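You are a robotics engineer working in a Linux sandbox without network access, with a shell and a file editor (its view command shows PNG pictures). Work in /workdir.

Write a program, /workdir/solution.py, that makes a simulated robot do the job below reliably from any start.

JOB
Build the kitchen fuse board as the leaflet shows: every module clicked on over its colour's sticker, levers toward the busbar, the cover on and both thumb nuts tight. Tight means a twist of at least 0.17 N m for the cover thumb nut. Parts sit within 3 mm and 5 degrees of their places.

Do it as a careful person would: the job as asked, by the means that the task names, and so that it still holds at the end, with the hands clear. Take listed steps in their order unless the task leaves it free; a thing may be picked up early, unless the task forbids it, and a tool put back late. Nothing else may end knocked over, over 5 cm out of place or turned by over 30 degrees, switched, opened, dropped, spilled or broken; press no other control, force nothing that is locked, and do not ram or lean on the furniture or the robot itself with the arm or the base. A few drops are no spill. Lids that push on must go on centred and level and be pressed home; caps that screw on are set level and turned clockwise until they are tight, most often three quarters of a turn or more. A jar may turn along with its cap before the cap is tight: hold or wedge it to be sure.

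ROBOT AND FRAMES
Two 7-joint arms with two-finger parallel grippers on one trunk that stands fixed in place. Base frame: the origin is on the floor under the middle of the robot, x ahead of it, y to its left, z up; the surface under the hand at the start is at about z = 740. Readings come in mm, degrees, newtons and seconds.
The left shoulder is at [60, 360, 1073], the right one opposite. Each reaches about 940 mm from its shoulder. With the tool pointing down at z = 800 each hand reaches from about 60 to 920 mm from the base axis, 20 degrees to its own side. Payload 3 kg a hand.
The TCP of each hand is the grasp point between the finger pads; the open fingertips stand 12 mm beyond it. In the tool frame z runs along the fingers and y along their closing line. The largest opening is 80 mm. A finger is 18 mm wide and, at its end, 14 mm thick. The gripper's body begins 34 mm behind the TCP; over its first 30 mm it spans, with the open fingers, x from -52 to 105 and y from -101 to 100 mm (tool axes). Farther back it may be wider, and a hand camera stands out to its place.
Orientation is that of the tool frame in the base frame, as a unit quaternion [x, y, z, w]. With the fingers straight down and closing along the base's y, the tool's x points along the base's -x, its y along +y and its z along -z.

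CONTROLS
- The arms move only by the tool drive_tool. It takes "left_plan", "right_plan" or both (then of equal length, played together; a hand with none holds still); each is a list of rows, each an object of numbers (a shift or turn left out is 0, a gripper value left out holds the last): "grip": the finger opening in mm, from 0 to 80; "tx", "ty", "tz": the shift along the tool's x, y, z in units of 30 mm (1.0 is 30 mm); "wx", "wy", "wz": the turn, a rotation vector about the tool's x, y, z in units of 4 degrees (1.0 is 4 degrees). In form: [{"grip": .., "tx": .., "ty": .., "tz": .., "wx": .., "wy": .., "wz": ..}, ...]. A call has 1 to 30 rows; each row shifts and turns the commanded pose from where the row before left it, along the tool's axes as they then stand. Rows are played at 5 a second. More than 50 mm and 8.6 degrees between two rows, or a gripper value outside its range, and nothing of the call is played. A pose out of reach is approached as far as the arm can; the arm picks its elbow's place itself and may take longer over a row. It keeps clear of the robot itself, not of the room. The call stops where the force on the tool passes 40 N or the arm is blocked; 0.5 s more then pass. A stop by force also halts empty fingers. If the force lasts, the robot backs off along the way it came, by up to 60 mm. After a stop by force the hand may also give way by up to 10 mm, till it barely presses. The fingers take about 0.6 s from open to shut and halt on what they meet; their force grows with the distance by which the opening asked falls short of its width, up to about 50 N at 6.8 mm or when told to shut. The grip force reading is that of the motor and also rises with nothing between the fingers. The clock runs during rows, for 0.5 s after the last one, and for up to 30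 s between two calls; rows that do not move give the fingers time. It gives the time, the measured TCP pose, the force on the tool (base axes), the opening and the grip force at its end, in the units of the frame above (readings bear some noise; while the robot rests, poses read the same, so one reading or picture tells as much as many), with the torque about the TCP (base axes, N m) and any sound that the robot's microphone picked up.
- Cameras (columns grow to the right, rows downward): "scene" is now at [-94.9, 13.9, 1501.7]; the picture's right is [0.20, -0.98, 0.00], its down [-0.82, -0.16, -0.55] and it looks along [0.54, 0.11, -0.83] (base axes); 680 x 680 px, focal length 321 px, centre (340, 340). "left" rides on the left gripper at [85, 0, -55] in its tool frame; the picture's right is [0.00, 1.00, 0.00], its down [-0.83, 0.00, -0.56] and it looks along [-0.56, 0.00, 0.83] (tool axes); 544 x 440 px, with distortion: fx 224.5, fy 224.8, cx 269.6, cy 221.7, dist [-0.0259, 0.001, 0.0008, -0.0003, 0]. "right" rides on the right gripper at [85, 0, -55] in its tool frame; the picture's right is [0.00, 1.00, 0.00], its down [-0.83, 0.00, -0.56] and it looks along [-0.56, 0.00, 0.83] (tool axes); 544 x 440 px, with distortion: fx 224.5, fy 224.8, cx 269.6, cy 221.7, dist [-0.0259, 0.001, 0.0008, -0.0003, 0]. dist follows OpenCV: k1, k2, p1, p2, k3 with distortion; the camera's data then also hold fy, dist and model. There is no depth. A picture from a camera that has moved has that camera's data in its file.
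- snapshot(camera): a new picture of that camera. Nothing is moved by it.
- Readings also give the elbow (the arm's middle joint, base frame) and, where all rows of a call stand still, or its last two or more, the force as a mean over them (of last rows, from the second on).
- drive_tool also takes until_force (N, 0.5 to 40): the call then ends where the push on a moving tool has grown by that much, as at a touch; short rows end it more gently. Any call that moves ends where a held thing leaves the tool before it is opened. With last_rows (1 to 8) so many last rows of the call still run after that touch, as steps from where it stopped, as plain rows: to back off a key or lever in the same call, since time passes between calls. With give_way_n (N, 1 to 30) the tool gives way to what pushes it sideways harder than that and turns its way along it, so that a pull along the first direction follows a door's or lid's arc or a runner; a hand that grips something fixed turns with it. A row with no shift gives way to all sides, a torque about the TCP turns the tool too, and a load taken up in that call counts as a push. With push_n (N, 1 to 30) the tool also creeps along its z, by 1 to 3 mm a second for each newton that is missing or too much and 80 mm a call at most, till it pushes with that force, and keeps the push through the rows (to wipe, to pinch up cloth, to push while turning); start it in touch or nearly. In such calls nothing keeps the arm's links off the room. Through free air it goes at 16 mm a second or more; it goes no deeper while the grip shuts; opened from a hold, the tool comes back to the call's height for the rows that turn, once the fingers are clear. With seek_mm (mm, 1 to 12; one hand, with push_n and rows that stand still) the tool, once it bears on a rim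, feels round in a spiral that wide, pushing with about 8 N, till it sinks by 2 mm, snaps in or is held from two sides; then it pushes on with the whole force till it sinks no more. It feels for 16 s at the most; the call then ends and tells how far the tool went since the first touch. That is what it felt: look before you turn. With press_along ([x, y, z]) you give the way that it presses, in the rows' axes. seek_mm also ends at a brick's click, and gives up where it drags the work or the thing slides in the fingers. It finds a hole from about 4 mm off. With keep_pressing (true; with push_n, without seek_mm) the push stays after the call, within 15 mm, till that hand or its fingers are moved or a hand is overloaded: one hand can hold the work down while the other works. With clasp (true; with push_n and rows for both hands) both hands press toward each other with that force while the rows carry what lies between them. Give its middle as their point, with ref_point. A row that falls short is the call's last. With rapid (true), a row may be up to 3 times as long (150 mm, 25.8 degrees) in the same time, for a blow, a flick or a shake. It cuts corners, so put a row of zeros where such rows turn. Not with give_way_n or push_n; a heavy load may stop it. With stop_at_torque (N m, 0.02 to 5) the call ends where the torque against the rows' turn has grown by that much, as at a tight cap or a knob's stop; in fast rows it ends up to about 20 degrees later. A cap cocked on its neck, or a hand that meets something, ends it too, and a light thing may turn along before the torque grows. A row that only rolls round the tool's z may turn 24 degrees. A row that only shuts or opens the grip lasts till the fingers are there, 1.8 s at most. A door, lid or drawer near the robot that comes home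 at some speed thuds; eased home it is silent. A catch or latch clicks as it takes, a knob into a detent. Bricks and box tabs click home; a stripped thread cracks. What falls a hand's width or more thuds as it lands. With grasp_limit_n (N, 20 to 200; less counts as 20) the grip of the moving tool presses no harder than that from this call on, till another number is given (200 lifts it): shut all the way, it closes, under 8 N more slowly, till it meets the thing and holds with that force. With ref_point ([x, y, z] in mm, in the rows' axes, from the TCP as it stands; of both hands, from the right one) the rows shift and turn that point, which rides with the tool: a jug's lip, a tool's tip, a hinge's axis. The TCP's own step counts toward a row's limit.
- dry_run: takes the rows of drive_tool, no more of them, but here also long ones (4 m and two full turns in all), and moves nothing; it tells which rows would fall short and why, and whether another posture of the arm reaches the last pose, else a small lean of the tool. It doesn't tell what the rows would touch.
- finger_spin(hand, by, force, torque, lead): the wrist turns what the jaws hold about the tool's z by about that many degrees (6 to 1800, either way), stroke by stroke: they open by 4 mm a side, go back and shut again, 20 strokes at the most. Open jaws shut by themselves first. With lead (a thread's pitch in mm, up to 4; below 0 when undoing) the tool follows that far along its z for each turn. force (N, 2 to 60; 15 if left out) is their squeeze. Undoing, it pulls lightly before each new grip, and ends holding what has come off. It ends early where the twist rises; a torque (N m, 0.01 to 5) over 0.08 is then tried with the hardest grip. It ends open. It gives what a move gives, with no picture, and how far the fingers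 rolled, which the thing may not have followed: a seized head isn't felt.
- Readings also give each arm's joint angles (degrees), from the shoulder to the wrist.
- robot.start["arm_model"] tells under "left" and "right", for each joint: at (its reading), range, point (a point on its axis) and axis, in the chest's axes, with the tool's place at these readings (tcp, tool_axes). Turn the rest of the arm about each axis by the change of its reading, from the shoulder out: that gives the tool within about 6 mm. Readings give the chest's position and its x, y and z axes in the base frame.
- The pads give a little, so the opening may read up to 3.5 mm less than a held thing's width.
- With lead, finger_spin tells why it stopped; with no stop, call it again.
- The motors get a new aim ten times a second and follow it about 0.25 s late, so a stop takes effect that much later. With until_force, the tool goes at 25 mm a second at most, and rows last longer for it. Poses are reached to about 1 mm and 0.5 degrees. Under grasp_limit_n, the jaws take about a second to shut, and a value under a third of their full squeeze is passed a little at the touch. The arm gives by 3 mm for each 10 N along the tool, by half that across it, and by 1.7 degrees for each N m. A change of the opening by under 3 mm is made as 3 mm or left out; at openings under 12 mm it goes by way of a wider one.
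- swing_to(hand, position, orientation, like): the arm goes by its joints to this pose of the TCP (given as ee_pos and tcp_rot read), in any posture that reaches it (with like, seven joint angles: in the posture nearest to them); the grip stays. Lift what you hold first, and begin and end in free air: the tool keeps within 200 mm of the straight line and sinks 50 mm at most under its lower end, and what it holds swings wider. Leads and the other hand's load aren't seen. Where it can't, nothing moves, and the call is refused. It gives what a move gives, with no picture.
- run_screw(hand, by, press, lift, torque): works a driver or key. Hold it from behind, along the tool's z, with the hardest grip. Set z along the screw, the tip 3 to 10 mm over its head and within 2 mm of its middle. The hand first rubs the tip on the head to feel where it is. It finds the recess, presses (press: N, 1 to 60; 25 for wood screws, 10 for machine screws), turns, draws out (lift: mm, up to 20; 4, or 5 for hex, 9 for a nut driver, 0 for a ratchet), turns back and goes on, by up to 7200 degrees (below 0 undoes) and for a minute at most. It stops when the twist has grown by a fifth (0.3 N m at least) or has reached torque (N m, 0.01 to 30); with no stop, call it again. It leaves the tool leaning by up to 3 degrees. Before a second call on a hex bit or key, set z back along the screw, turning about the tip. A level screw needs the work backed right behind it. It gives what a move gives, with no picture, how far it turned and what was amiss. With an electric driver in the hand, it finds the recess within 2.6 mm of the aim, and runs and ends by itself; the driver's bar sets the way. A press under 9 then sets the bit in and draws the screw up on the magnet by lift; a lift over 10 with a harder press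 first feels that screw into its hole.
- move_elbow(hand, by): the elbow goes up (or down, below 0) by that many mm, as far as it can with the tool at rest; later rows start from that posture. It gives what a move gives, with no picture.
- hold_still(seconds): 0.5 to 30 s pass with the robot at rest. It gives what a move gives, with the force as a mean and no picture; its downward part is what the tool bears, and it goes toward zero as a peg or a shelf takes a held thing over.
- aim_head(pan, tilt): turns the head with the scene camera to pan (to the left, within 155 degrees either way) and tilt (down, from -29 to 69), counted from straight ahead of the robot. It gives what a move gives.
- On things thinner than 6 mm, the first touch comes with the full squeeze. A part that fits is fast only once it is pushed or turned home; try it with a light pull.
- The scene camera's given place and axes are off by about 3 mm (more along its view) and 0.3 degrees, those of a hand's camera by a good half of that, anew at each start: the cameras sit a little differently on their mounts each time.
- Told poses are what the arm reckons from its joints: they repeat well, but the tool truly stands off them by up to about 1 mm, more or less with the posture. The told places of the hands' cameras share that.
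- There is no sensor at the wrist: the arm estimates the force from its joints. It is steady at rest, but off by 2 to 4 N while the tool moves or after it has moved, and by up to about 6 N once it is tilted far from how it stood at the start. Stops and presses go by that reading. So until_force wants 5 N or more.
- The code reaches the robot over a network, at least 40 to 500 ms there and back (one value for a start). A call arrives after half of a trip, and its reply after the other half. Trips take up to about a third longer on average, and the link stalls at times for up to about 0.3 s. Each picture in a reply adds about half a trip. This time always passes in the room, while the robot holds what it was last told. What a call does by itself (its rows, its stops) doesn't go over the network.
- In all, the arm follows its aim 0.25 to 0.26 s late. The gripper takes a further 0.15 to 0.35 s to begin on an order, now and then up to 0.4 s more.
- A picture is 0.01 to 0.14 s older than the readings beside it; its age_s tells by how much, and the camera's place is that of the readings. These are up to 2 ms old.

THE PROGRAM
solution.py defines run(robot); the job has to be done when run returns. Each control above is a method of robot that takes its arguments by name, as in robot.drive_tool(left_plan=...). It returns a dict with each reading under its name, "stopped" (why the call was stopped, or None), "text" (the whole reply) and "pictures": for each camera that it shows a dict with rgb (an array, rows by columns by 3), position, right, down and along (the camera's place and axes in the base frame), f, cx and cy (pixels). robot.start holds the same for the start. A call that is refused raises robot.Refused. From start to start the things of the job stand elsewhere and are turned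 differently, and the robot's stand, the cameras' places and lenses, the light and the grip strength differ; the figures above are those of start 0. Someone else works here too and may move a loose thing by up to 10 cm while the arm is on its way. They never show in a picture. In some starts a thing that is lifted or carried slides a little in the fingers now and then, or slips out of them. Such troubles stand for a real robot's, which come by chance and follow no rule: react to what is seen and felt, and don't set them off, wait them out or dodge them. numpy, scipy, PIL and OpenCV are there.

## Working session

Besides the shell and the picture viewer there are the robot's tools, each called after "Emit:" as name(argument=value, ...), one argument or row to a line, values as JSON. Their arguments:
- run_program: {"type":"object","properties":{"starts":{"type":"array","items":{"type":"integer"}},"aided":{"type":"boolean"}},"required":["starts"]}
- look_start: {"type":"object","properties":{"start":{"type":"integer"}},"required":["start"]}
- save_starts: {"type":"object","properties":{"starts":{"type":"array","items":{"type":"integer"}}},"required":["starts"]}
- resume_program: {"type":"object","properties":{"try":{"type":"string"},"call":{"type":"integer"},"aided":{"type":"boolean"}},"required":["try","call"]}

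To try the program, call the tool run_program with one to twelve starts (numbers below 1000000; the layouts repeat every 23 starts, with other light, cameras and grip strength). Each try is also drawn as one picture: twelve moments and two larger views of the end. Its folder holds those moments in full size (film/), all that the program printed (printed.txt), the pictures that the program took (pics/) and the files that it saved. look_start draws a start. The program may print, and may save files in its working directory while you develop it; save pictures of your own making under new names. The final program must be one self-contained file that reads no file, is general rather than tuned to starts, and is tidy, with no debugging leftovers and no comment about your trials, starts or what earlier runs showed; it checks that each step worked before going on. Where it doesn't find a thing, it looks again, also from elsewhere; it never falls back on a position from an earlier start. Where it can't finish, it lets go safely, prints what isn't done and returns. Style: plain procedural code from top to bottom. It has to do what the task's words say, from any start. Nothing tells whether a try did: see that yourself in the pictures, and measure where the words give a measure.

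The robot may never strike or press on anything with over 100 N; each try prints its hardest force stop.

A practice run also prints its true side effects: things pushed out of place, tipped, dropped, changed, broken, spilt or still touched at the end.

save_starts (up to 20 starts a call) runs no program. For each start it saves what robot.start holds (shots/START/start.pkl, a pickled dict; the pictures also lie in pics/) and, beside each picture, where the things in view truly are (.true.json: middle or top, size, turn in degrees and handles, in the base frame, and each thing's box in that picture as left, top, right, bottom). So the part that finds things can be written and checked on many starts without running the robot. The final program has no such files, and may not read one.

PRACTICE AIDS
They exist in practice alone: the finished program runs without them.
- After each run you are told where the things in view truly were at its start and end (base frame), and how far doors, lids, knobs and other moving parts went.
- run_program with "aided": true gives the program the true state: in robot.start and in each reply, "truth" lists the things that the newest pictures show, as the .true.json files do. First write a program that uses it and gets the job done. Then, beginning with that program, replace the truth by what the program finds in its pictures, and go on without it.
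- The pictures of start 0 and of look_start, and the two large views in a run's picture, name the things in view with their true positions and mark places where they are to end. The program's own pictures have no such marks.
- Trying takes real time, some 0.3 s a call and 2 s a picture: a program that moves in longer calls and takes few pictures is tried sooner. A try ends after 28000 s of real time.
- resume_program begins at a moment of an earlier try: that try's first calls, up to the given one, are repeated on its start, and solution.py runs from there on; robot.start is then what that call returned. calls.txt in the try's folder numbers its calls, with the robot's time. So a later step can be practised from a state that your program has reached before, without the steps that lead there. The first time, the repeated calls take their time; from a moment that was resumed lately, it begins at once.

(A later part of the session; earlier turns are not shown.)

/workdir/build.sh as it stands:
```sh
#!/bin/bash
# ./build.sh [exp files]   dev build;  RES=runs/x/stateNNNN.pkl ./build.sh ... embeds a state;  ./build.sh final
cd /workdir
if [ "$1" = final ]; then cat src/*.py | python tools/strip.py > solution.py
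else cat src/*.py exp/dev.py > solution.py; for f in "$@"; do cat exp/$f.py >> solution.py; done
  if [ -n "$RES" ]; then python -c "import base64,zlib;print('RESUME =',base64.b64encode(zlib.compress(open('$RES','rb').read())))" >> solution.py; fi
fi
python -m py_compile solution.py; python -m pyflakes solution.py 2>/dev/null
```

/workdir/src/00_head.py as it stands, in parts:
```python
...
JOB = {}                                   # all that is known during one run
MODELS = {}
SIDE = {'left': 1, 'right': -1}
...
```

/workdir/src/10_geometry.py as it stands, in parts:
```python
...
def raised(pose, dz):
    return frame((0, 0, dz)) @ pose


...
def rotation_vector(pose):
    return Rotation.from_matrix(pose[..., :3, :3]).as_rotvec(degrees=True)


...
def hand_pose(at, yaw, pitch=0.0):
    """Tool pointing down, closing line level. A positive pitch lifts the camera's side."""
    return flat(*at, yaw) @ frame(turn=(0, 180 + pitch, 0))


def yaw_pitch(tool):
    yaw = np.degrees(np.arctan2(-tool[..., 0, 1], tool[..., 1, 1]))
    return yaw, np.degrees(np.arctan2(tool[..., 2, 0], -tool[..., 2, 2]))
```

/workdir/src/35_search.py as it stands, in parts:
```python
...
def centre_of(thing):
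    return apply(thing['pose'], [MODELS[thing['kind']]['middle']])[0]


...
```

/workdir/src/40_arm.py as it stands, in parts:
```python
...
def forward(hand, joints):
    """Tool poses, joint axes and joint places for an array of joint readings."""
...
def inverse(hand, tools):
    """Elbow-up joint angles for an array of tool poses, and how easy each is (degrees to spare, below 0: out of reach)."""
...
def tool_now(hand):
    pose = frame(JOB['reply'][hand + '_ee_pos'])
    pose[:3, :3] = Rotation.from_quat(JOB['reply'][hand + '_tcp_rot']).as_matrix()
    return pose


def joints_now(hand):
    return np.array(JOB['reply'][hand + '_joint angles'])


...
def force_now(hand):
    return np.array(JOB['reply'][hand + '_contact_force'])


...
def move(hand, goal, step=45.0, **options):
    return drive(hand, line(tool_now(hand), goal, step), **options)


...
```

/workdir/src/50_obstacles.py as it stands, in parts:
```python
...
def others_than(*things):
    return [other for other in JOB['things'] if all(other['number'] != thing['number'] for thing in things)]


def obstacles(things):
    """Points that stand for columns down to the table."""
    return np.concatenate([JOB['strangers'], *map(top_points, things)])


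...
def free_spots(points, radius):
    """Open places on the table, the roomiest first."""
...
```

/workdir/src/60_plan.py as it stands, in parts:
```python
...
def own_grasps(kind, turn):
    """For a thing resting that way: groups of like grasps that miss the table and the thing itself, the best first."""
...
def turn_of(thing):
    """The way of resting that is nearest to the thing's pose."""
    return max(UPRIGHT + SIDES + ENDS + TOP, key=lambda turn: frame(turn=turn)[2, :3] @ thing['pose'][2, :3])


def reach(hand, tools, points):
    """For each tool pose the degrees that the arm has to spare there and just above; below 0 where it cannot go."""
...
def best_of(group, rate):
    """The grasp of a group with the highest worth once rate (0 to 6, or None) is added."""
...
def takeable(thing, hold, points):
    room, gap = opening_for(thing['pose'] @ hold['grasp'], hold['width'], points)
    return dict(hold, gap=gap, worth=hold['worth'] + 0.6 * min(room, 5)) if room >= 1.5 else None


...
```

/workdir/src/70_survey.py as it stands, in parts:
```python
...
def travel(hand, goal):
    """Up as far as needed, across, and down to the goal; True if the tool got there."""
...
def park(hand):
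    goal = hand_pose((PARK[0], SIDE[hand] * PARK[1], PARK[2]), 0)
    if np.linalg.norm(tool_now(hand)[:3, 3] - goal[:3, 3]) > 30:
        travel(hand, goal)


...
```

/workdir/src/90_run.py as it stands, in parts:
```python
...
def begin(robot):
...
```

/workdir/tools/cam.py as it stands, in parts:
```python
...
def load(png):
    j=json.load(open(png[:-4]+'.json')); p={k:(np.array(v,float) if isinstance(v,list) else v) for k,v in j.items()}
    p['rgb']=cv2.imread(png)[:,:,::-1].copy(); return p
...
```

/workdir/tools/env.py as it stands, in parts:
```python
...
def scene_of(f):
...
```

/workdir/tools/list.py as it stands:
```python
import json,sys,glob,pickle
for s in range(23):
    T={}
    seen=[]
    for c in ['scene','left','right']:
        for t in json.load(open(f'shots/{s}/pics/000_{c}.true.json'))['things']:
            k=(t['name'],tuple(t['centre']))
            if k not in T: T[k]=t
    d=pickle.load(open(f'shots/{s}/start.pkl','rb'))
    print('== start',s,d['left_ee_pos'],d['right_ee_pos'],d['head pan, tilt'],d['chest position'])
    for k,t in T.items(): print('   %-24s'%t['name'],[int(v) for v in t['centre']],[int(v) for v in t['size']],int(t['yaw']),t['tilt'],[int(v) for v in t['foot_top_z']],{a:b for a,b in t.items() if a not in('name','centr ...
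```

```bash
cd /workdir && cat src/80_handle.py src/85_insert.py src/90_run.py exp/dev.py exp/e11.py tools/env.py tools/tplan.py; cat /tmp/d.py
```

```text
# ---------------------------------------------------------------- taking, carrying and setting down

def level(thing):
    """The thing's pose without the small errors of height and tilt that one picture leaves."""
    rest = resting(thing['kind'], turn_of(thing))
    turn = thing['pose'] @ np.linalg.inv(rest)
    return flat(*centre_of(thing)[:2], JOB['table'], np.degrees(np.arctan2(turn[1, 0], turn[0, 0]))) @ rest


def seen_again(thing, view, doubt):
    """Finds the thing within doubt (mm) of its place; gives its pose as the view shows it, or None."""
    around, shifts = nearby(centre_of(thing), others_than(thing), 200), np.arange(-doubt, doubt + 0.1)
    starts = likely_poses(thing, view, around, np.eye(3), (shifts, shifts, [0], [0], [0], shifts[::2]), 2)
    fits = [fit(dict(thing, pose=pose), [view], np.array([2, 2, 0.5, 0.1, 0.1, 4]), around) for pose in [thing['pose'], *starts]]
    merits = [fitted['sharpness'] * colour_match(fitted, [view], around) for fitted in fits]
    fitted = fits[np.argmax(merits * np.r_[1.1, np.ones(len(starts))])]
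    log_fit('seen', view, thing, fitted, around, merits)  #dev
    if max(merits) < 0.1:
        return None
    thing['pose'] = level(fitted)
    return fitted['pose']


def take(thing, option):
    """Looks at the thing from close by and grips it; True if it is in the hand."""
    hand, grasp = option['hand'], option['grasp']
    use(hand)
    set_grip(hand, option['gap'])
    if not travel(hand, raised(thing['pose'] @ grasp, 90)) or seen_again(thing, look(hand), 8) is None:
        return False
    seen = seen_again(thing, look(hand), 2) if move(hand, raised(thing['pose'] @ grasp, 28)) else None
    if seen is not None and settle(hand, raised(seen @ grasp, 22)) and lower(hand, seen @ grasp, 0, 9) < 1.5 and settle(hand, seen @ grasp):
        set_grip(hand, 0)
        note('gripped', opening(hand), 'of', option['width'], 'off', (np.linalg.inv(seen @ grasp) @ tool_now(hand))[:3, 3])  #dev
        if -3.5 < opening(hand) - option['width'] < 2:
            x, _, z = (np.linalg.inv(seen @ grasp) @ tool_now(hand))[:3, 3]
            JOB['load'] = dict(thing, grasp=grasp @ frame((x, 0, z)), width=option['width'], opening=opening(hand))
            return True
        set_grip(hand, option['gap'])
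    move(hand, raised(tool_now(hand), 60))
    return False


def held():
    """The load where the hand has it now."""
    return dict(JOB['load'], pose=tool_now(JOB['hand']) @ np.linalg.inv(JOB['load']['grasp']))


def still_held():
    return abs(opening(JOB['hand']) - JOB['load']['opening']) < 2.5


def see_load(view, refine):
    """Finds the load between the fingers. Unless it is to be refined, its pose is changed only after a slide."""
    load, axes = JOB['load'], view['tool'][:3, :3]
    start = dict(load, pose=view['tool'] @ np.linalg.inv(load['grasp']))
    around, small = nearby(centre_of(start), standing(), 100), load['kind'] in ('grommet', 'nut')
    freedom = np.array([1.5, 0.4, 1.5, 2 if load['kind'] == 'cover' else 0.4, 0.3 if small else 2, 0.4])
    spans = (np.arange(-7, 7.1), [0], np.arange(-5, 14.1), [0], [0] if small else np.arange(-12, 12.1, 2), [0])
    fits = [fit(dict(start, pose=pose), [view], freedom, around, blurs=(1.5, 1, 1, 0.7, 0.7), axes=axes)
            for pose in [start['pose'], *likely_poses(start, view, around, axes, spans, 3)]]
    best = np.argmax([fitted['sharpness'] * (1.15 if fitted is fits[0] else 1) for fitted in fits])
    log_fit('load', view, start, fits[best], around, [fitted['sharpness'] for fitted in fits])  #dev
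    if refine or best:
        load['grasp'] = np.linalg.inv(fits[best]['pose']) @ view['tool']


def let_go(gap):
    """Opens the fingers and notes where the load is left."""
    for thing in JOB['things']:
        if thing['number'] == JOB['load']['number']:
            thing['pose'] = level(held())
    set_grip(JOB['hand'], gap)
    JOB['load'] = None


def set_down(option):
    """Stands the load on an open place; True if it got there."""
    hand = JOB['hand']
    if not travel(hand, raised(option['goal'] @ JOB['load']['grasp'], 30)) or not still_held():
        return False
    see_load(look(hand), True)
    goal = option['goal'] @ JOB['load']['grasp']
    move(hand, raised(goal, 12))
    height = lower(hand, goal, -4)
    note('set down at %.1f' % height, 'over table', over_table(tool_now(hand), finger_boxes(opening(hand))), over_table(tool_now(hand), body_boxes()))  #dev
    let_go(option['gap'])
    return move(hand, raised(tool_now(hand), 40))

# ---------------------------------------------------------------- putting things into the case

def see_case(view):
    """Corrects the case's pose from the view; False if it is not there."""
    case, around = JOB['case'], [held()] if JOB['load'] else []
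    around += nearby(centre_of(case), [thing for thing in standing() if thing is not case], 200)
    fitted = fit(case, [view], np.array([3, 3, 0.8, 0.15, 0.15, 2]), around, blurs=(4, 3, 2, 1.5, 1, 0.7, 0.7))
    log_fit('case', view, case, fitted, around, [])  #dev
    if fitted['sharpness'] < 0.2:
        return False
    case['pose'], JOB['case as seen'] = level(fitted), fitted['pose']
    return True


def sight(refine):
    """Looks at load and case together; False if one of them is gone."""
    if not still_held():
        return False
    view = look(JOB['hand'])
    see_load(view, refine)
    return see_case(view)


def tool_for(pose):
    """The tool's pose that brings the load to that pose in the case."""
    return JOB['case as seen'] @ pose @ JOB['load']['grasp']


def on_rail(kind):
    return kind.endswith('module') or kind == 'end stop'


def aside(kind, seat, gap):
    """The seat, moved along the rail away from the neighbour that is on it already."""
    return frame((-gap if seat[0, 3] < -100 else gap, 0, 0)) @ seat if on_rail(kind) and kind != 'red module' else seat


def bring_over(seat):
    """Brings the load by sight to just above where it begins to enter its seat."""
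    hand, kind = JOB['hand'], JOB['load']['kind']
    wide, height = aside(kind, seat, 3), ENTRY.get(kind, 6) + 4
    JOB['case as seen'] = JOB['case']['pose']
    if not travel(hand, tool_for(raised(wide, HOVER))) or not sight(True) or not settle(hand, tool_for(raised(wide, HOVER - 3))):
        return False
    blocked = lower(hand, tool_for(wide), height, 9) > height + 2
    note('blocked' if blocked else '')  #dev
    if blocked:
        move(hand, raised(tool_now(hand), 5))
    return sight(False) and settle(hand, tool_for(raised(aside(kind, seat, GAP), height)))


def enter(seat):
    """Lets the load down into its seat, feeling for it if need be; True if it went in."""
    hand, kind = JOB['hand'], JOB['load']['kind']
    goal, lowest = tool_for(aside(kind, seat, GAP)), LET_GO.get(kind, -3)
    inside = max(lowest, 0) + 0.5 * (ENTRY.get(kind, 6) - max(lowest, 0))
    height = lower(hand, goal, lowest)
    rep('lowered', goal)  #dev
    if height > inside and on_rail(kind):
        for shift in (0.8, -0.8, 1.6, -1.6):
            beside = frame(shift * JOB['case']['pose'][:3, 1]) @ goal
            if height > inside and settle(hand, raised(beside, height + 2)):
                height = lower(hand, beside, lowest)
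                rep('shifted', goal)  #dev
    elif height > inside:
        down = (-tool_now(hand)[2, :3]).tolist()
        call('drive_tool', **{hand + '_plan': [{}] * 3}, push_n=9, seek_mm=3, press_along=down)
        height = tool_now(hand)[2, 3] - goal[2, 3]
        rep('sought', goal)  #dev
    return height <= inside


def poke(hand, point, most):
    """Presses on that point of the case with the shut fingertips; gives the height over it at which they bear."""
    tool = tool_now(hand)
    tip = apply(tool, [(-np.clip(100 * tool[2, 0], -9, 9), 0, 12)])[0]
    goal = frame(apply(JOB['case as seen'], [point])[0] - tip) @ tool
    set_grip(hand, 0)
    settle(hand, raised(goal, 25))
    height = lower(hand, goal, -4)
    if height > -3:
        press(hand, most)
    rep('poked from %.1f' % height, goal)  #dev
    height = tool_now(hand)[2, 3] - goal[2, 3]
    move(hand, raised(goal, 40))
    return height


def miss_of(kind, seat):
    """Looks at a thing that has been put in: how far (mm, degrees) it is from its seat."""
    view = look(JOB['hand'])
    see_case(view)
    start = {'kind': kind, 'pose': JOB['case as seen'] @ seat}
    fitted = fit(start, [view], np.full(6, 2.0), [JOB['case']])
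    log_fit('after', view, start, fitted, [JOB['case']], [])  #dev
    miss = np.linalg.inv(start['pose']) @ fitted['pose']
    note('   seated', miss[:3, 3], rotation_vector(miss))  #dev
    return miss


def screw_on():
    hand = JOB['hand']
    for _ in range(6):
        call('finger_spin', hand=hand, by=1800, force=15, torque=0.22, lead=1.0)
        note('spun', tool_now(hand)[:3, 3], yaw_pitch(tool_now(hand)))  #dev
        if JOB['reply']['stopped']:
            break


def insert(thing, seat):
    """Puts the load into its seat and presses it home."""
    hand, kind = JOB['hand'], thing['kind']
    JOB['sounds'] = ''
    if not bring_over(seat):
        return False
    entered = enter(seat)
    note('entered', entered)  #dev
    if kind == 'nut':
        screw_on()
    elif kind not in LET_GO:
        press(hand, PRESS)
        rep('pressed', tool_for(seat))  #dev
    let_go(JOB['load']['width'] + RELEASE + (4 if kind == 'nut' else 0))
    JOB['things'] = others_than(thing)
    move(hand, raised(tool_now(hand), 45))
    if kind == 'grommet':
        poke(hand, apply(seat, [(0, 0, 22.8)])[0], 15)
        set_grip(hand, 40)
    miss_of(kind, seat)
    return True

# ---------------------------------------------------------------- the job

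def begin(robot):
    start = robot.start
    chest = frame(start['chest position'])
    chest[:3, :3] = np.array(start['chest axes']).T
    mount = frame(CAMERA_AT, (0, CAMERA_LEAN, 0)) @ frame(turn=(0, 0, 90))
    JOB.update({'robot': robot, 'reply': start, 'arms': start['arm_model'], 'chest': chest, 'mounts': dict.fromkeys(SIDE, mount),
                'tints': {}, 'table': 740.0, 'things': [], 'load': None, 'hand': 'left', 'sounds': '', 'to do': steps()})
    for kind, blocks in kind_blocks().items():
        build_model(kind, blocks)


def install(kind, seats):
    for _ in range(6):
        choice = next_move(kind, seats)
        log_choice(kind, choice)  #dev
        if not choice or not take(*choice):
            survey()
            continue
        thing, option = choice
        if 'seat' not in option:
            done = set_down(option)
        elif insert(thing, option['seat']):
            add_to_case(kind, option['seat'])
            return True
        else:
            done = False
        if not done:
            if JOB['load'] and still_held():
                return False
            print('lost', kind, 'at call', JOB['calls'])  #dev
            JOB['load'] = None
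            survey()
    return False


def run(robot):
    if not resumed(robot):  #dev
        begin(robot)
        survey()
    while JOB['to do']:
        checkpoint()  #dev
        if not install(*JOB['to do'][0]):
            break
        JOB['to do'].pop(0)
    print('left to do', [kind for kind, _ in JOB['to do']])

import json, pickle, time, os
np.set_printoptions(precision=1, suppress=True, linewidth=250)
JOB['calls'] = 0
LOG = open('log.txt', 'w') if os.environ.get('OFFLINE') is None else None
RESUME = None
def note(*a):
    s = '[%d %.0fs] ' % (JOB['calls'], JOB.get('reply', {}).get('t', 0)) + ' '.join(str(x) for x in a)
    if LOG: LOG.write(s + '\n'); LOG.flush()
    else: print(s)
def extra():
    r = JOB['reply']
    return [l[:260] for l in r['text'].split('\n') if l and not l.startswith(('left_', 'right_', 'chest', 'head', 't:', 'left joints', 'right joints', 'stops so far'))]
def log_call(control, arguments):
    JOB['calls'] += 1
    ex = extra()
    ex = [l.split('; the commanded')[0] for l in ex if 'changed by as much as was asked' not in l]
    if ex: note('   !', control, {k: v for k, v in arguments.items() if k in ('until_force', 'push_n', 'seek_mm')} or '', ex)
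def shot(name, view, things, others=()):
    s = 2
    im = cv2.resize((255 * (view['image'][:400] / 255) ** .75).astype(np.uint8), None, fx=s, fy=s, interpolation=cv2.INTER_CUBIC)
    for k, t in enumerate(things):
        P = apply(t['pose'], MODELS[t['kind']]['edges'])
        for q in (project(view, P[showing_edges(view, t, others)])[0] + .5) * s - .5:
            cv2.circle(im, (int(q[0] * 16), int(q[1] * 16)), 10, ((255, 0, 0), (0, 255, 255))[k % 2], -1, cv2.LINE_AA, 4)
    cv2.imwrite('v%04d_%s.jpg' % (JOB['calls'], name), im[:, :, ::-1])
def log_fit(tag, view, start, fitted, around, colour):
    ax = view['tool'][:3, :3] if tag == 'load' else np.eye(3)
    note('  fit', tag, start['kind'], 'shift', (centre_of(fitted) - centre_of(start)) @ ax, 'turn', rotation_vector(fitted['pose'] @ np.linalg.inv(start['pose'])) @ ax,
         'sharp %.2f n %d' % (fitted['sharpness'], fitted['samples']), np.round(colour, 2).tolist() or '')
    cv2.imwrite('i%04d.png' % JOB['calls'], view['image'][:, :, ::-1])
    with open('fits.pkl', 'ab') as f:
        pickle.dump({'call': JOB['calls'], 'tag': tag, 'kind': start['kind'], 'start': start['pose'], 'pose': fitted['pose'], 'left': len(JOB['to do']),
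                     'view': {k: view[k] for k in ('focal', 'centre', 'hand', 'gap', 'tool', 'camera')}, 'around': [{'kind': t['kind'], 'pose': t['pose']} for t in around]}, f)
def log_survey():
    JOB.pop('debug', None)
    note('survey:', '; '.join('%s %s %s %.2f' % (t['kind'], centre_of(t)[:2].round().astype(int), 'up' if turn_of(t) in UPRIGHT else turn_of(t), t['merit']) for t in JOB['things']))
    missing = [k for k, _ in JOB['to do']]
    for t in JOB['things']:
        if t['kind'] in missing: missing.remove(t['kind'])
    print('survey at call', JOB['calls'], 'missing', missing)
def log_choice(kind, choice):
    if not choice: note('=== ', kind, 'NO PLAN'); print(kind, 'NO PLAN'); return
    th, o = choice; a = yaw_pitch(th['pose'] @ o['grasp']); b = yaw_pitch(o['goal'] @ o['grasp'])
    note('=== ', kind, centre_of(th), '%s site %d %s y%d p%d > y%d p%d slack %d worth %.0f' % (o['hand'], o['site'], o['grasp'][:3, 3].round(1), *np.round(a), *np.round(b), o['gap'] - o['width'], o['worth']), 'SEAT' if 'seat' in o else 'to %s' % o['goal'][:2, 3])
def checkpoint():
    state = {k: v for k, v in JOB.items() if k not in ('robot', 'reply')}
    pickle.dump(state, open('state%04d.pkl' % JOB['calls'], 'wb'))
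    note('checkpoint', JOB['to do'][0][0] if JOB['to do'] else '', 'cpu %.0f' % time.process_time())
def resumed(robot):
    if RESUME is None: return False
    import base64, zlib
    JOB.update(pickle.loads(zlib.decompress(base64.b64decode(RESUME))), robot=robot, reply=robot.start)
    for kind, blocks in kind_blocks().items(): build_model(kind, blocks)
    done = steps()[:len(steps()) - len(JOB['to do'])]
    for kind, seats in done: add_to_case(kind, seats[0])
    JOB['to do'] = steps()[len(done):]
    return True
def rep(tag, goal=None):
    h = JOB['hand']; r = JOB['reply']; t = tool_now(h); C = JOB['case']['pose'][:3, :3]
    note('##', tag, 'off', (t[:3, 3] - goal[:3, 3]) @ C, 'turn', rotation_vector(t @ np.linalg.inv(goal)) @ C, 'F', np.array(r[h + '_contact_force']) @ C, 'op', r[h + '_opening'])
def run(robot):
    begin(robot)
    P = []
    global look
    def look(hand):
        p = robot.snapshot(camera=hand)['pictures'][hand]
        P.append(dict(p, hand=hand, tcp=JOB['reply'][hand + '_ee_pos'], gap=opening(hand)))
    survey_pictures()
    pickle.dump(P, open('survey.pkl', 'wb'))
    for hand in SIDE: park(hand) if 0 else move_both({hand: hand_pose((PARK[0], SIDE[hand] * PARK[1], PARK[2]), 0)})
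import glob,pickle,json,time,sys
import os; os.environ['OFFLINE']='1'
exec(''.join(open(f).read() for f in sorted(glob.glob('/workdir/src/*.py'))+['/workdir/exp/dev.py']))
np.set_printoptions(precision=2, suppress=True, linewidth=200)
for _k,_b in kind_blocks().items(): build_model(_k,_b)
M0=frame(CAMERA_AT,(0,CAMERA_LEAN,0))@frame(turn=(0,0,90)); JOB['mounts']={h:M0 for h in SIDE}
def tile(ims,cols):
    H=max(i.shape[0] for i in ims);W=max(i.shape[1] for i in ims)
    M=np.zeros(((len(ims)+cols-1)//cols*H,cols*W,3),np.uint8)
    for k,i in enumerate(ims): M[k//cols*H:k//cols*H+i.shape[0],k%cols*W:k%cols*W+i.shape[1]]=i
    return M
def save(f,im): cv2.imwrite(f,np.ascontiguousarray(im[:,:,::-1]))
def draw(view,things,others=(),size=None,scale=2,gamma=.7,pad=10):
    U=[]
    for t in things:
        P=apply(t['pose'],MODELS[t['kind']]['edges']); U.append(project(view,P[in_sight(view,P,[*things,*others])])[0])
    uv=np.concatenate(U) if U else np.zeros((0,2))
    if size and len(uv): lo=uv.min(0)-pad; hi=uv.max(0)+pad; s=size/(hi-lo).max()
    else: lo=np.zeros(2); hi=np.array([544,390.]); s=size/544 if size else scale
    im=cv2.warpAffine((255*(view['image']/255)**gamma).astype(np.uint8),np.array([[s,0,-s*lo[0]],[0,s,-s*lo[1]]]),tuple(((hi-lo)*s).astype(int)),flags=cv2.INTER_CUBIC)
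    for k,u in enumerate(U):
        for q in (u-lo)*s: cv2.circle(im,(int(q[0]*16),int(q[1]*16)),10,((255,0,0),(0,255,255),(255,0,255))[k%3],-1,cv2.LINE_AA,4)
    return im
def survey_views(folder):
    P=pickle.load(open(folder+'/survey.pkl','rb'))
    JOB['mounts']={h:M0 for h in SIDE}
    mk=lambda p:make_view(p,p['hand'],p['tcp'],p['gap'])
    C={h:np.array([calibrate(mk(p)) for p in P if p['hand']==h]) for h in SIDE}
    JOB['mounts']={h:frame(np.median(C[h],0))@M0 for h in SIDE}
    return [mk(p) for p in P],C
def truth(s):
    T={}
    for c in ['scene','left','right']:
        for t in json.load(open(f'/workdir/shots/{s%23}/pics/000_{c}.true.json'))['things']: T[(t['name'],tuple(t['centre']))]=t
    return list(T.values())
KIND={'fuse board case':'case','fuse board cover':'cover','cable entry grommet':'grommet','yellow busbar':'busbar','red isolator':'red module','yellow safety trip':'yellow module','black hob breaker':'dark module','purple oven breaker':'purple module','blue worktop breaker':'blue module','orange washer breaker':'orange module','pink fridge breaker':'pink module','green lighting breaker':'green module','blanking module':'white module','rail end stop':'end stop'}
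def true_things(s,V):
    out=[]
    for t in truth(s):
        k=KIND.get(t['name'])
        if not k: continue
        m=MODELS[k]['middle']; c=[]
        for tilt in ((90,-90) if t['tilt']>45 else (0,)):
          for dy in ((0,90,180,270) if tilt else (0,)):
            th=dict(kind=k,pose=flat(*t['centre'][:2],740.3+(m[2] if not tilt else t['size'][0]/2),t['yaw']+dy)@frame(turn=(0,tilt,0))@frame(-m))
            c.append(fit(th,V,np.array([3,3,.5,.1,.1,3.])))
        out.append(max(c,key=lambda r:r['sharpness']))
    return out
JOB['table']=740.0; JOB['tints']={}
PAL=np.array([[60,110,50],[255,255,255],[128,128,128],[0,130,130],[255,0,0],[255,220,0],[255,128,0],[255,130,200],[140,0,200],[0,90,255],[0,255,0]])
def paint(m): return (PAL[m.argmax(-1)]*(m.max(-1,keepdims=True)/255)).astype(np.uint8)
WANT=[('case',1),('cover',1),('busbar',1),('earth bar',1),('neutral bar',1)]+[(c+' module',1) for c in ('red','yellow','purple','blue','orange','pink','green','dark','white')]+[('end stop',2),('nut',2),('grommet',3)]
def against(s,t):
    c=[(np.linalg.norm(centre_of(t)[:2]-u['centre'][:2]),u) for u in truth(s) if KIND.get(u['name'])==t['kind']]
    if not c: return 'n/a'
    d,u=min(c,key=lambda a:a[0]); yaw=np.degrees(np.arctan2(t['pose'][1,0],t['pose'][0,0]))
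    return 'err %.1f'%d+(' yaw %.1f'%wrap(yaw-u['yaw']) if u['tilt']<45 else ' lying' if abs(t['pose'][2,2])<.5 else ' NOT LYING')
_d=pickle.load(open('/workdir/shots/0/start.pkl','rb')); JOB['arms']=_d['arm_model']; JOB['chest']=frame(_d['chest position']); JOB['hand']='left'
def scene_of(f):
    s=int(f.split('start')[1]); c=f'/workdir/view/scene{s}.pkl'
    import os
    if not os.path.exists(c):
        V,C=survey_views(f)
        for h in SIDE: balance(h,V)
        vol=colour_volume(V,*AREA); out=table_outline(vol)
        found=search(vol,V,[k for k,n in WANT for _ in range(n)],[],out)
        for i,t in enumerate(found): t['number']=i
        pickle.dump({'things':found,'over table':out,'strangers':strangers(V,found,out)},open(c,'wb'))
    JOB.update(pickle.load(open(c,'rb'))); JOB['case']=[t for t in JOB['things'] if t['kind']=='case'][0]
def map_picture(extra=()):
    im=np.zeros((*JOB['over table'].shape,3),np.uint8); im[JOB['over table']>0]=(0,60,0)
    for P,col in ((JOB['strangers'],(1,.3,.3)),(np.concatenate([top_points(t) for t in JOB['things']]),(1,1,3))):
        P=P[np.argsort(P[:,2])]; c=np.round((P[:,:2]-AREA[0])/CELL).astype(int); ok=((c>=0)&(c<np.array(im.shape[1::-1])-1)).all(1)
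        for dx in (0,1):
            for dy in (0,1): im[c[ok,1]+dy*(col[2]<1),c[ok,0]+dx*(col[2]<1)]=np.clip((50+(P[ok,2:]-740)*.7)*col,0,255)
    for x,y in extra: cv2.circle(im,(int((x-AREA[0][0])/CELL),int((y-AREA[0][1])/CELL)),3,(255,255,0),-1)
    return im[::-1].copy()
def records(folder):
    """logged fits of a run, each with its picture"""
    import re
    R=[]
    with open(folder+'/fits.pkl','rb') as f:
        while True:
            try: R.append(pickle.load(f))
            except EOFError: break
    if os.path.exists(folder+'/i%04d.png'%R[0]['call']):
        for r in R: r['view']['image']=np.ascontiguousarray(cv2.imread(folder+'/i%04d.png'%r['call'])[:,:,::-1])
        return R
    pics=[]
    for p in sorted(glob.glob(folder+'/pics/*.json')):
        j=json.load(open(p))
        if 'scene' not in p: pics.append((p,j))
    for r in R:
        p,j=min(pics,key=lambda a:np.linalg.norm(np.array(a[1]['position'])-r['view']['camera'][:3,3])+100*np.linalg.norm(np.array(a[1]['along'])-r['view']['camera'][:3,2]))
        j=dict(j,rgb=cv2.imread(p[:-5]+'.png')[:,:,::-1]); r['view']['image']=make_view(j,'left',[0,0,0],0)['image']; r['pic']=p
    return R
def closeups(folder,kind):
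    D=pickle.load(open(folder+'/close.pkl','rb')); out=[]
    for s in D['shots']:
        if s['thing']['kind']==kind:
            s['view']['image']=cv2.imdecode(s['view']['image'],1); s['others']=[t for t in D['things'] if t['number']!=s['thing']['number']]; s['run']=folder; out.append(s)
    return out
exec(open('/workdir/tools/env.py').read())
for f in sys.argv[2:]:
    scene_of(f); T0=time.time(); s=f.split('start')[1]; total=0; low=[]
    build_model('case',kind_blocks()['case'])
    for kind,seats in steps():
        out=[]; t0=time.time()
        for k in range(8):
            c=next_move(kind,seats)
            if not c: out.append('NO PLAN'); th=next((t for t in JOB['things'] if t['kind']==kind),None); break
            th,o=c; total+=1
            JOB['hand']=o['hand']; a=yaw_pitch(th['pose']@o['grasp']); b=yaw_pitch(o['goal']@o['grasp'])
            out.append(('' if th['kind']==kind else 'CLEAR '+th['kind']+' ')+'%s s%d %s y%d p%d>y%d p%d g%d w%.0f'%(o['hand'][0],o['site'],o['grasp'][:3,3].round(0).astype(int),*np.round(a),*np.round(b),o['gap']-o['width'],o['worth'])+('' if 'seat' in o else ' @%d,%d'%tuple(o['goal'][:2,3])))
            th['pose']=o['goal']
            if 'seat' in o: break
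        if th: JOB['things']=others_than(th)
        add_to_case(kind,seats[0])
        if sys.argv[1]=='v' or len(out)>3 or 'NO PLAN' in out: print(s,' %-13s %.1fs'%(kind,time.time()-t0),' | '.join(out))
        elif 'CLEAR' in ''.join(out): low.append(kind)
    print(s,'total',round(time.time()-T0),'moves',total,'clearing for',low)
exec(open('/workdir/tools/env.py').read())
f,kind,idx=sys.argv[1],sys.argv[2],int(sys.argv[3]); scene_of(f)
for k,seats in steps():
    if k==kind and idx==0: break
    if k==kind: idx-=1
    c=[t for t in JOB['things'] if t['kind']==k]
    c.sort(key=lambda t:centre_of(t)[0]); JOB['things']=others_than(c[0]); add_to_case(k,seats[0])
for th in [t for t in JOB['things'] if t['kind']==kind]:
    pts=obstacles(others_than(th)); print(centre_of(th))
    print('seat rooms',[(g[0]['site'],*np.round(yaw_pitch(g[0]['grasp'])).astype(int).tolist(),[max(seat_room(kind,s,h,pts) for h in g) for s in seats]) for g in own_grasps(kind,UPRIGHT[0]) if g[0]['site']==0 and abs(yaw_pitch(g[0]['grasp'])[1])<40])
    for _,o in zip(range(5),set_downs(th,UPRIGHT,pts)):
        print(o['hand'],o['site'],o['goal'][:2,3],np.round(yaw_pitch(o['goal']@o['grasp'])),round(o['worth'],1),bool(plan(dict(th,pose=o['goal']),seats,1,pts)))
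```

View /workdir/start0/pics/000_scene.png

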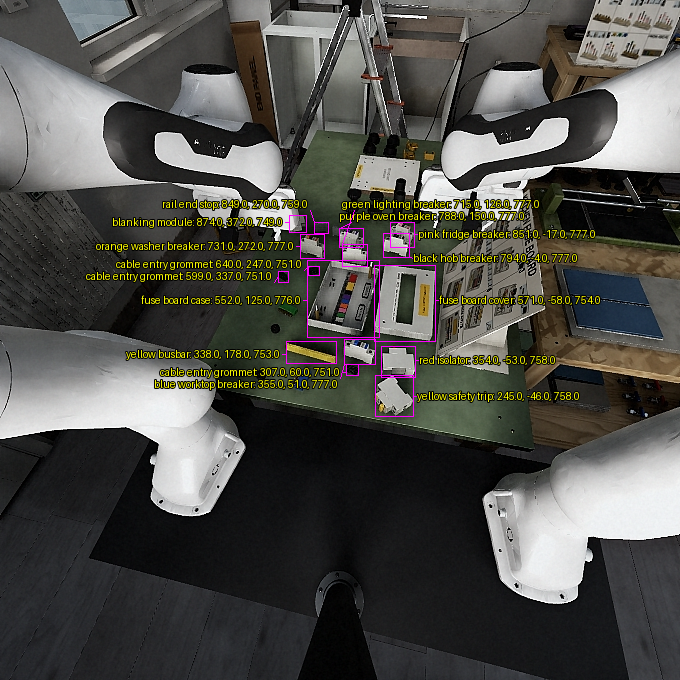

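```bash
cd /workdir && export OMP_NUM_THREADS=1 && cat > /tmp/f.py <<'E'
exec(open('/workdir/tools/env.py').read())
f,kind=sys.argv[1],sys.argv[2]; scene_of(f)
th=max([t for t in JOB['things'] if t['kind']==kind],key=lambda t:centre_of(t)[0]); pts=obstacles(others_than(th))
print(centre_of(th),turn_of(th))
print('spots',np.round(free_spots(pts,MODELS[kind]['radius'])))
for g in own_grasps(kind,turn_of(th)):
    h=best_of(g,lambda h:takeable(th,h,pts))
    T=th['pose']@g[0]['grasp']
    print(g[0]['site'],np.round(yaw_pitch(T)),'takeable',bool(h),[ (hand,np.round(inverse(hand,np.array([T,raised(T,90)]))[1]),reach(hand,T[None],pts)) for hand in SIDE])
E
python /tmp/f.py runs/014_start29 'purple module'; python /tmp/f.py runs/010_start33 'end stop'
```

```text
[891.03 -14.77 776.98] (0, 0, 0)
spots [[ 455.  290.  120.]
 [ 272.  288.  109.]
 [ 498.  248.   81.]
 [ 745.  290.  102.]
 [ 438.  232.   79.]
 [ 725.  190.   87.]
 [ 395.  288.   84.]
 [ 270.  202.   80.]
 [ 270. -322.   90.]
 [ 332.  288.   81.]
 [ 270. -382.   90.]
 [ 805.  290.   79.]]
0 [180.  -0.] takeable True [('left', array([-1., -1.]), array([-1])), ('right', array([-1., -1.]), array([-1]))]
0 [180.  15.] takeable True [('left', array([-1., -1.]), array([-1])), ('right', array([-1., -1.]), array([-1]))]
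0 [180. -15.] takeable True [('left', array([-1., -1.]), array([-1])), ('right', array([-1., -1.]), array([-1]))]
0 [180.  30.] takeable True [('left', array([-1., -1.]), array([-1])), ('right', array([-1., -1.]), array([-1]))]
0 [180. -30.] takeable True [('left', array([-1., -1.]), array([-1])), ('right', array([-1., -1.]), array([-1]))]
0 [180.  45.] takeable True [('left', array([-1.,  5.]), array([-1])), ('right', array([-1., 18.]), array([-1]))]
0 [180. -45.] takeable False [('left', array([-1., -1.]), array([-1])), ('right', array([-1., -1.]), array([-1]))]
0 [180.  58.] takeable True [('left', array([-1., 12.]), array([-1])), ('right', array([ 1., 20.]), array([-1]))]
0 [-0.  0.] takeable True [('left', array([-1., -1.]), array([-1])), ('right', array([-1., -1.]), array([-1]))]
0 [-0. 15.] takeable True [('left', array([-1., -1.]), array([-1])), ('right', array([-1., -1.]), array([-1]))]
0 [ -0. -15.] takeable True [('left', array([-1., -1.]), array([-1])), ('right', array([-1., -1.]), array([-1]))]
0 [-0. 30.] takeable True [('left', array([-1., -1.]), array([-1])), ('right', array([-1., -1.]), array([-1]))]
0 [ -0. -30.] takeable True [('left', array([-1., -1.]), array([-1])), ('right', array([-1., -1.]), array([-1]))]
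0 [-0. 45.] takeable False [('left', array([-1., -1.]), array([-1])), ('right', array([-1., -1.]), array([-1]))]
0 [ -0. -45.] takeable False [('left', array([-1.,  5.]), array([-1])), ('right', array([-1., 18.]), array([-1]))]
0 [-0. 58.] takeable False [('left', array([-1., -1.]), array([-1])), ('right', array([-1., -1.]), array([-1]))]
1 [90.  0.] takeable True [('left', array([-1., -1.]), array([-1])), ('right', array([-1., -1.]), array([-1]))]
1 [90. 15.] takeable True [('left', array([-1., -1.]), array([-1])), ('right', array([-1., -1.]), array([-1]))]
1 [ 90. -15.] takeable True [('left', array([-1., -1.]), array([-1])), ('right', array([-1., -1.]), array([-1]))]
1 [90. 30.] takeable True [('left', array([-1., -1.]), array([-1])), ('right', array([-1., -1.]), array([-1]))]
1 [ 90. -30.] takeable False [('left', array([-1., -1.]), array([-1])), ('right', array([-1., -1.]), array([-1]))]
1 [90. 45.] takeable True [('left', array([-1., -1.]), array([-1])), ('right', array([-1., -1.]), array([-1]))]
1 [ 90. -45.] takeable False [('left', array([-1., -1.]), array([-1])), ('right', array([-1., -1.]), array([-1]))]
1 [90. 58.] takeable True [('left', array([-1., -1.]), array([-1])), ('right', array([-1., -1.]), array([-1]))]
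1 [-90.  -0.] takeable True [('left', array([-1., -1.]), array([-1])), ('right', array([-1., -1.]), array([-1]))]
1 [-90.  15.] takeable False [('left', array([-1., -1.]), array([-1])), ('right', array([-1., -1.]), array([-1]))]
1 [-90. -15.] takeable True [('left', array([-1., -1.]), array([-1])), ('right', array([-1., -1.]), array([-1]))]
1 [-90.  30.] takeable False [('left', array([-1., -1.]), array([-1])), ('right', array([-1., -1.]), array([-1]))]
1 [-90. -30.] takeable True [('left', array([-1., -1.]), array([-1])), ('right', array([-1., -1.]), array([-1]))]
1 [-90.  45.] takeable False [('left', array([-1., -1.]), array([-1])), ('right', array([-1., -1.]), array([-1]))]
1 [-90. -45.] takeable True [('left', array([-1., -1.]), array([-1])), ('right', array([-1., -1.]), array([-1]))]
1 [-90.  58.] takeable False [('left', array([-1., -1.]), array([-1])), ('right', array([-1., -1.]), array([-1]))]
[907.79 -88.65 758.61] (0, 0, 0)
spots [[ 742.  152.  130.]
 [ 720.  212.  130.]
 [ 800.  135.  130.]
 [ 780.  200.  130.]
 [ 412.  135.   95.]
 [ 500.  118.   83.]
 [ 388.  210.   95.]
 [ 300. -512.  130.]
 [ 660.  215.   90.]
 [ 695.  115.   83.]
 [ 568.  215.   73.]
 [ 552.   88.   55.]]
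0 [ 7. -0.] takeable True [('left', array([-1., -1.]), array([-1])), ('right', array([-1., -1.]), array([-1]))]
0 [ 7. 15.] takeable False [('left', array([-1., -1.]), array([-1])), ('right', array([-1., -1.]), array([-1]))]
0 [  7. -15.] takeable True [('left', array([-1., -1.]), array([-1])), ('right', array([-1., -1.]), array([-1]))]
0 [ 7. 30.] takeable False [('left', array([-1., -1.]), array([-1])), ('right', array([-1., -1.]), array([-1]))]
0 [  7. -30.] takeable False [('left', array([-1., -1.]), array([-1])), ('right', array([-1.,  8.]), array([-1]))]
0 [ 7. 45.] takeable False [('left', array([-1., -1.]), array([-1])), ('right', array([-1., -1.]), array([-1]))]
0 [  7. -45.] takeable False [('left', array([-1., -1.]), array([-1])), ('right', array([ 9., 26.]), array([-1]))]
0 [ 7. 58.] takeable False [('left', array([-1., -1.]), array([-1])), ('right', array([-1., -1.]), array([-1]))]
0 [-173.    0.] takeable True [('left', array([-1., -1.]), array([-1])), ('right', array([-1., -1.]), array([-1]))]
0 [-173.   15.] takeable True [('left', array([-1., -1.]), array([-1])), ('right', array([-1., -1.]), array([-1]))]
0 [-173.  -15.] takeable False [('left', array([-1., -1.]), array([-1])), ('right', array([-1., -1.]), array([-1]))]
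0 [-173.   30.] takeable False [('left', array([-1., -1.]), array([-1])), ('right', array([-1.,  8.]), array([-1]))]
0 [-173.  -30.] takeable False [('left', array([-1., -1.]), array([-1])), ('right', array([-1., -1.]), array([-1]))]
0 [-173.   45.] takeable False [('left', array([-1., -1.]), array([-1])), ('right', array([ 6., 25.]), array([-1]))]
0 [-173.  -45.] takeable False [('left', array([-1., -1.]), array([-1])), ('right', array([-1., -1.]), array([-1]))]
0 [-173.   58.] takeable False [('left', array([-1., -1.]), array([-1])), ('right', array([-1., 19.]), array([-1]))]
1 [-83.   0.] takeable True [('left', array([-1., -1.]), array([-1])), ('right', array([-1., -1.]), array([-1]))]
1 [-83.  15.] takeable True [('left', array([-1., -1.]), array([-1])), ('right', array([-1., -1.]), array([-1]))]
1 [-83. -15.] takeable True [('left', array([-1., -1.]), array([-1])), ('right', array([-1., -1.]), array([-1]))]
1 [-83.  30.] takeable False [('left', array([-1., -1.]), array([-1])), ('right', array([-1., -1.]), array([-1]))]
1 [-83. -30.] takeable True [('left', array([-1., -1.]), array([-1])), ('right', array([-1., -1.]), array([-1]))]
1 [-83.  45.] takeable False [('left', array([-1., -1.]), array([-1])), ('right', array([-1., -1.]), array([-1]))]
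1 [-83. -45.] takeable False [('left', array([-1., -1.]), array([-1])), ('right', array([-1., -1.]), array([-1]))]
1 [-83.  58.] takeable False [('left', array([-1., -1.]), array([-1])), ('right', array([-1., -1.]), array([-1]))]
1 [97. -0.] takeable True [('left', array([-1., -1.]), array([-1])), ('right', array([-1., -1.]), array([-1]))]
1 [97. 15.] takeable True [('left', array([-1., -1.]), array([-1])), ('right', array([-1., -1.]), array([-1]))]
1 [ 97. -15.] takeable True [('left', array([-1., -1.]), array([-1])), ('right', array([-1., -1.]), array([-1]))]
1 [97. 30.] takeable False [('left', array([-1., -1.]), array([-1])), ('right', array([-1., -1.]), array([-1]))]
1 [ 97. -30.] takeable False [('left', array([-1., -1.]), array([-1])), ('right', array([-1., -1.]), array([-1]))]
1 [97. 45.] takeable False [('left', array([-1., -1.]), array([-1])), ('right', array([-1., -1.]), array([-1]))]
1 [ 97. -45.] takeable False [('left', array([-1., -1.]), array([-1])), ('right', array([-1., -1.]), array([-1]))]
1 [97. 58.] takeable False [('left', array([-1., -1.]), array([-1])), ('right', array([-1., -1.]), array([-1]))]
```

```bash
cd /workdir && export OMP_NUM_THREADS=1 && cat > /tmp/g.py <<'E'
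exec(open('/workdir/tools/env.py').read())
m=JOB['arms']['right']
for k in range(7): print(m['range'][k],m['point'][k],np.round(m['axis'][k],2),m['at'][k])
print(m['tcp'])
for at in [(891,-15,800),(908,-89,775)]:
  for yaw,p in [(180,0),(180,15),(180,30),(180,45),(180,58),(200,30),(200,45)]:
    T=hand_pose(at,yaw,p)
    q,s=inverse('right',T[None]); f=forward('right',q)[0][0]
    print(at,yaw,p,q.round(0),s,(f[:3,3]-T[:3,3]).round(1), rotation_vector(f@np.linalg.inv(T)).round(1))
E
python /tmp/g.py; python tools/list.py 2>/dev/null | head -5; python - <<'E'
import json,glob,numpy as np
for s in range(23):
    T={}
    for c in ['scene','left','right']:
        for t in json.load(open(f'/workdir/shots/{s}/pics/000_{c}.true.json'))['things']: T[(t['name'],tuple(t['centre']))]=t
    out=[]
    for t in T.values():
        x,y,z=t['centre']; d=np.hypot(x-60,abs(y)-360)
        if d>800: out.append('%s (%d,%d) d%d t%d yaw%d'%(t['name'].split()[0],x,y,d,t['tilt'],t['yaw']))
    print(s,out)
E
```

```text
[-164.0, 164.0] [60.0, -360.0, 0.0] [0. 0. 1.] 19.9
[-99.0, 99.0] [60.0, -360.0, 0.0] [-0.34  0.94  0.  ] 2.87
[-164.0, 164.0] [74.9, -354.6, 315.6] [0.05 0.02 1.  ] 4.69
[6.0, 174.0] [149.8, -320.3, 311.5] [-0.42  0.91  0.  ] 119.92
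[-164.0, 164.0] [483.8, -166.8, 172.9] [ 0.76  0.35 -0.54] -0.37
[-33.0, 179.0] [483.8, -166.8, 172.9] [-0.42  0.91 -0.  ] 57.15
[-209.0, 119.0] [563.8, -130.0, 66.0] [ 0. -0. -1.] 24.85
[564.0, -130.1, -34.0]
(891, -15, 800) 180 0 [[  23.   95.    0.   30.   -0.  107. -157.]] [-1.] [-313.3 -130.  -186.4] [-19.9  48.    0. ]
(891, -15, 800) 180 15 [[  24.   88.    0.   30.   -6.   66. -155.]] [-1.] [-121.8  -53.5 -122. ] [-7.4 16.9  0. ]
(891, -15, 800) 180 30 [[  24.   95.    0.   30.  -16.   49. -148.]] [-1.] [-107.9  -47.9 -183. ] [-8.3 18.8  0.2]
(891, -15, 800) 180 45 [[  23.   89.    0.   30.  -37.   27. -129.]] [-1.] [-15.5  -6.7 -38.7] [-1.5  3.6  0. ]
(891, -15, 800) 180 58 [[ 22.  88.   0.  30. -71.  19. -99.]] [-1.] [-3.1 -1.2 -8.9] [-0.3  0.8  0. ]
(891, -15, 800) 200 30 [[  23.   95.    0.   30.   -2.   44. -176.]] [-1.] [ -96.6  -40.3 -176.1] [-7.3 17.5  0. ]
(891, -15, 800) 200 45 [[  22.   85.    0.   37.   -7.   13. -172.]] [6.72] [-0.  0.  0.] [ 0. -0.  0.]
(908, -89, 775) 180 0 [[  18.   95.    0.   30.   -0.  103. -162.]] [-1.] [-300.   -95.8 -168.9] [-14.5  45.5   0. ]
(908, -89, 775) 180 15 [[  19.   92.    0.   30.   -5.   64. -160.]] [-1.] [-136.2  -45.8 -146.3] [-6.5 19.4  0.1]
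(908, -89, 775) 180 30 [[  19.   95.    0.   30.  -13.   44. -154.]] [-1.] [ -89.   -29.2 -149.4] [-5.2 16.1  0.3]
(908, -89, 775) 180 45 [[  17.   87.    0.   34.  -39.   20. -131.]] [3.6] [-0. -0.  0.] [ 0. -0. -0.]
(908, -89, 775) 180 58 [[ 15.  90.   0.  30. -75.  13. -97.]] [-1.] [-1.1 -0.3 -3. ] [-0.1  0.3 -0. ]
(908, -89, 775) 200 30 [[  18.   95.    0.   30.    2.   40. -183.]] [-1.] [ -78.4  -25.  -141.4] [-4.6 14.3 -0. ]
(908, -89, 775) 200 45 [[  18.   85.    0.   40.    8.   10. -189.]] [9.56] [ 0. -0.  0.] [-0. -0. -0.]
== start 0 [430.1, 304.5, 1049.4] [563.8, -130.1, 1039.0] [11.4, 56.5] [-0.1, -0.1, 1072.8]
   fuse board case          [552, 125, 776] [250, 160, 72] 177 0 [740, 812] 
   cable entry grommet      [640, 247, 751] [30, 12, 23] 120 0 [740, 763] 
   cable entry grommet      [599, 337, 751] [30, 12, 23] 61 0 [740, 763] 
   cable entry grommet      [307, 60, 751] [30, 12, 23] 79 0 [740, 763] 
0 ['black (794,-4) d815 t0 yaw169', 'pink (851,-17) d862 t0 yaw161', 'blanking (874,372) d814 t90 yaw116']
1 ['purple (869,-95) d851 t0 yaw-179', 'blanking (906,209) d859 t90 yaw-16']
2 ['black (794,-41) d800 t0 yaw172', 'purple (884,-88) d867 t0 yaw180', 'pink (848,-93) d832 t0 yaw179', 'rail (804,41) d809 t0 yaw166']
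3 ['black (792,-31) d802 t0 yaw-173', 'rail (871,-88) d855 t0 yaw-158']
4 ['black (791,-6) d812 t0 yaw170', 'purple (899,-118) d873 t0 yaw168', 'rail (838,-56) d835 t0 yaw-161']
5 ['purple (875,-17) d884 t0 yaw174', 'pink (799,43) d804 t0 yaw-144']
6 ['black (796,-41) d802 t0 yaw177', 'purple (890,-15) d898 t0 yaw179']
7 ['purple (895,-189) d852 t0 yaw178', 'blanking (837,69) d829 t90 yaw103']
8 ['purple (879,-84) d864 t0 yaw-179', 'pink (827,-83) d815 t0 yaw174', 'blanking (841,162) d805 t90 yaw-2', 'rail (832,55) d830 t0 yaw-165']
9 ['purple (901,-47) d897 t0 yaw-179']
10 ['purple (882,-258) d828 t0 yaw-164', 'pink (858,-154) d824 t0 yaw-168', 'rail (834,-20) d845 t0 yaw-164']
11 ['purple (911,-66) d900 t0 yaw-174', 'pink (801,-27) d812 t0 yaw-176', 'rail (858,-16) d868 t0 yaw157']
12 ['black (787,4) d809 t0 yaw-159', 'purple (900,-90) d882 t0 yaw-158', 'rail (856,130) d828 t0 yaw168']
13 ['purple (905,-35) d905 t0 yaw165', 'pink (850,8) d864 t0 yaw178']
14 ['purple (902,-82) d886 t0 yaw141', 'pink (842,22) d851 t0 yaw-148', 'rail (838,111) d816 t0 yaw-172']
15 ['black (784,-15) d801 t0 yaw174', 'purple (885,-122) d858 t0 yaw165', 'pink (832,-36) d837 t0 yaw177']
16 ['purple (794,24) d807 t0 yaw167', 'pink (843,-103) d824 t0 yaw-173']
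17 ['black (792,29) d803 t0 yaw167', 'purple (895,-18) d902 t0 yaw-166', 'pink (854,-24) d862 t0 yaw180', 'blanking (859,-126) d832 t0 yaw-93']
18 ['pink (875,-16) d884 t0 yaw-165', 'blanking (866,-118) d841 t90 yaw67', 'rail (847,141) d816 t0 yaw160']
19 ['purple (897,-133) d867 t0 yaw176', 'blanking (858,-301) d800 t90 yaw-109']
20 ['purple (883,-87) d867 t0 yaw-164', 'pink (835,-95) d819 t0 yaw180', 'blanking (868,-226) d819 t90 yaw87']
21 ['black (835,-42) d837 t0 yaw175', 'pink (895,-176) d855 t0 yaw152', 'rail (821,98) d804 t0 yaw-161']
22 ['purple (900,-66) d889 t0 yaw-179', 'pink (842,-82) d829 t0 yaw171']
```

```bash
cd /workdir && cat > exp/e12.py <<'E'
def stretch(hand, tool):
    d = np.array([60, SIDE[hand] * 360, 1073]) - (tool[:3, 3] - 207 * tool[:3, 2])
    a = d @ tool[:3, 2]
    return np.hypot(a, np.sqrt(d @ d - a * a) - 88)
def run(robot):
    begin(robot)
    JOB['strangers'] = np.zeros((1, 3))
    park('left')
    for yaw, pitch, y in ((180, 45, -15), (180, 58, -15), (165, 55, -35), (195, 45, -35), (0, -45, -35)):
        T = hand_pose((860, y, 900), yaw, pitch)
        travel('right', T)
        for x in range(880, 960, 5):
            G = hand_pose((x, y, 900), yaw, pitch)
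            if stretch('right', G) < 690: continue
            ok = move('right', G)
            t = tool_now('right')
            print(yaw, pitch, x, ok, 'stretch %.0f' % stretch('right', G), (t - G)[:3, 3], rotation_vector(t @ np.linalg.inv(G)), joints_now('right').round(), inverse('right', G[None])[1], force_now('right'))
            if stretch('right', G) > 719: break
        move('right', T)
E
./build.sh e12
```

```text
(no output)
```

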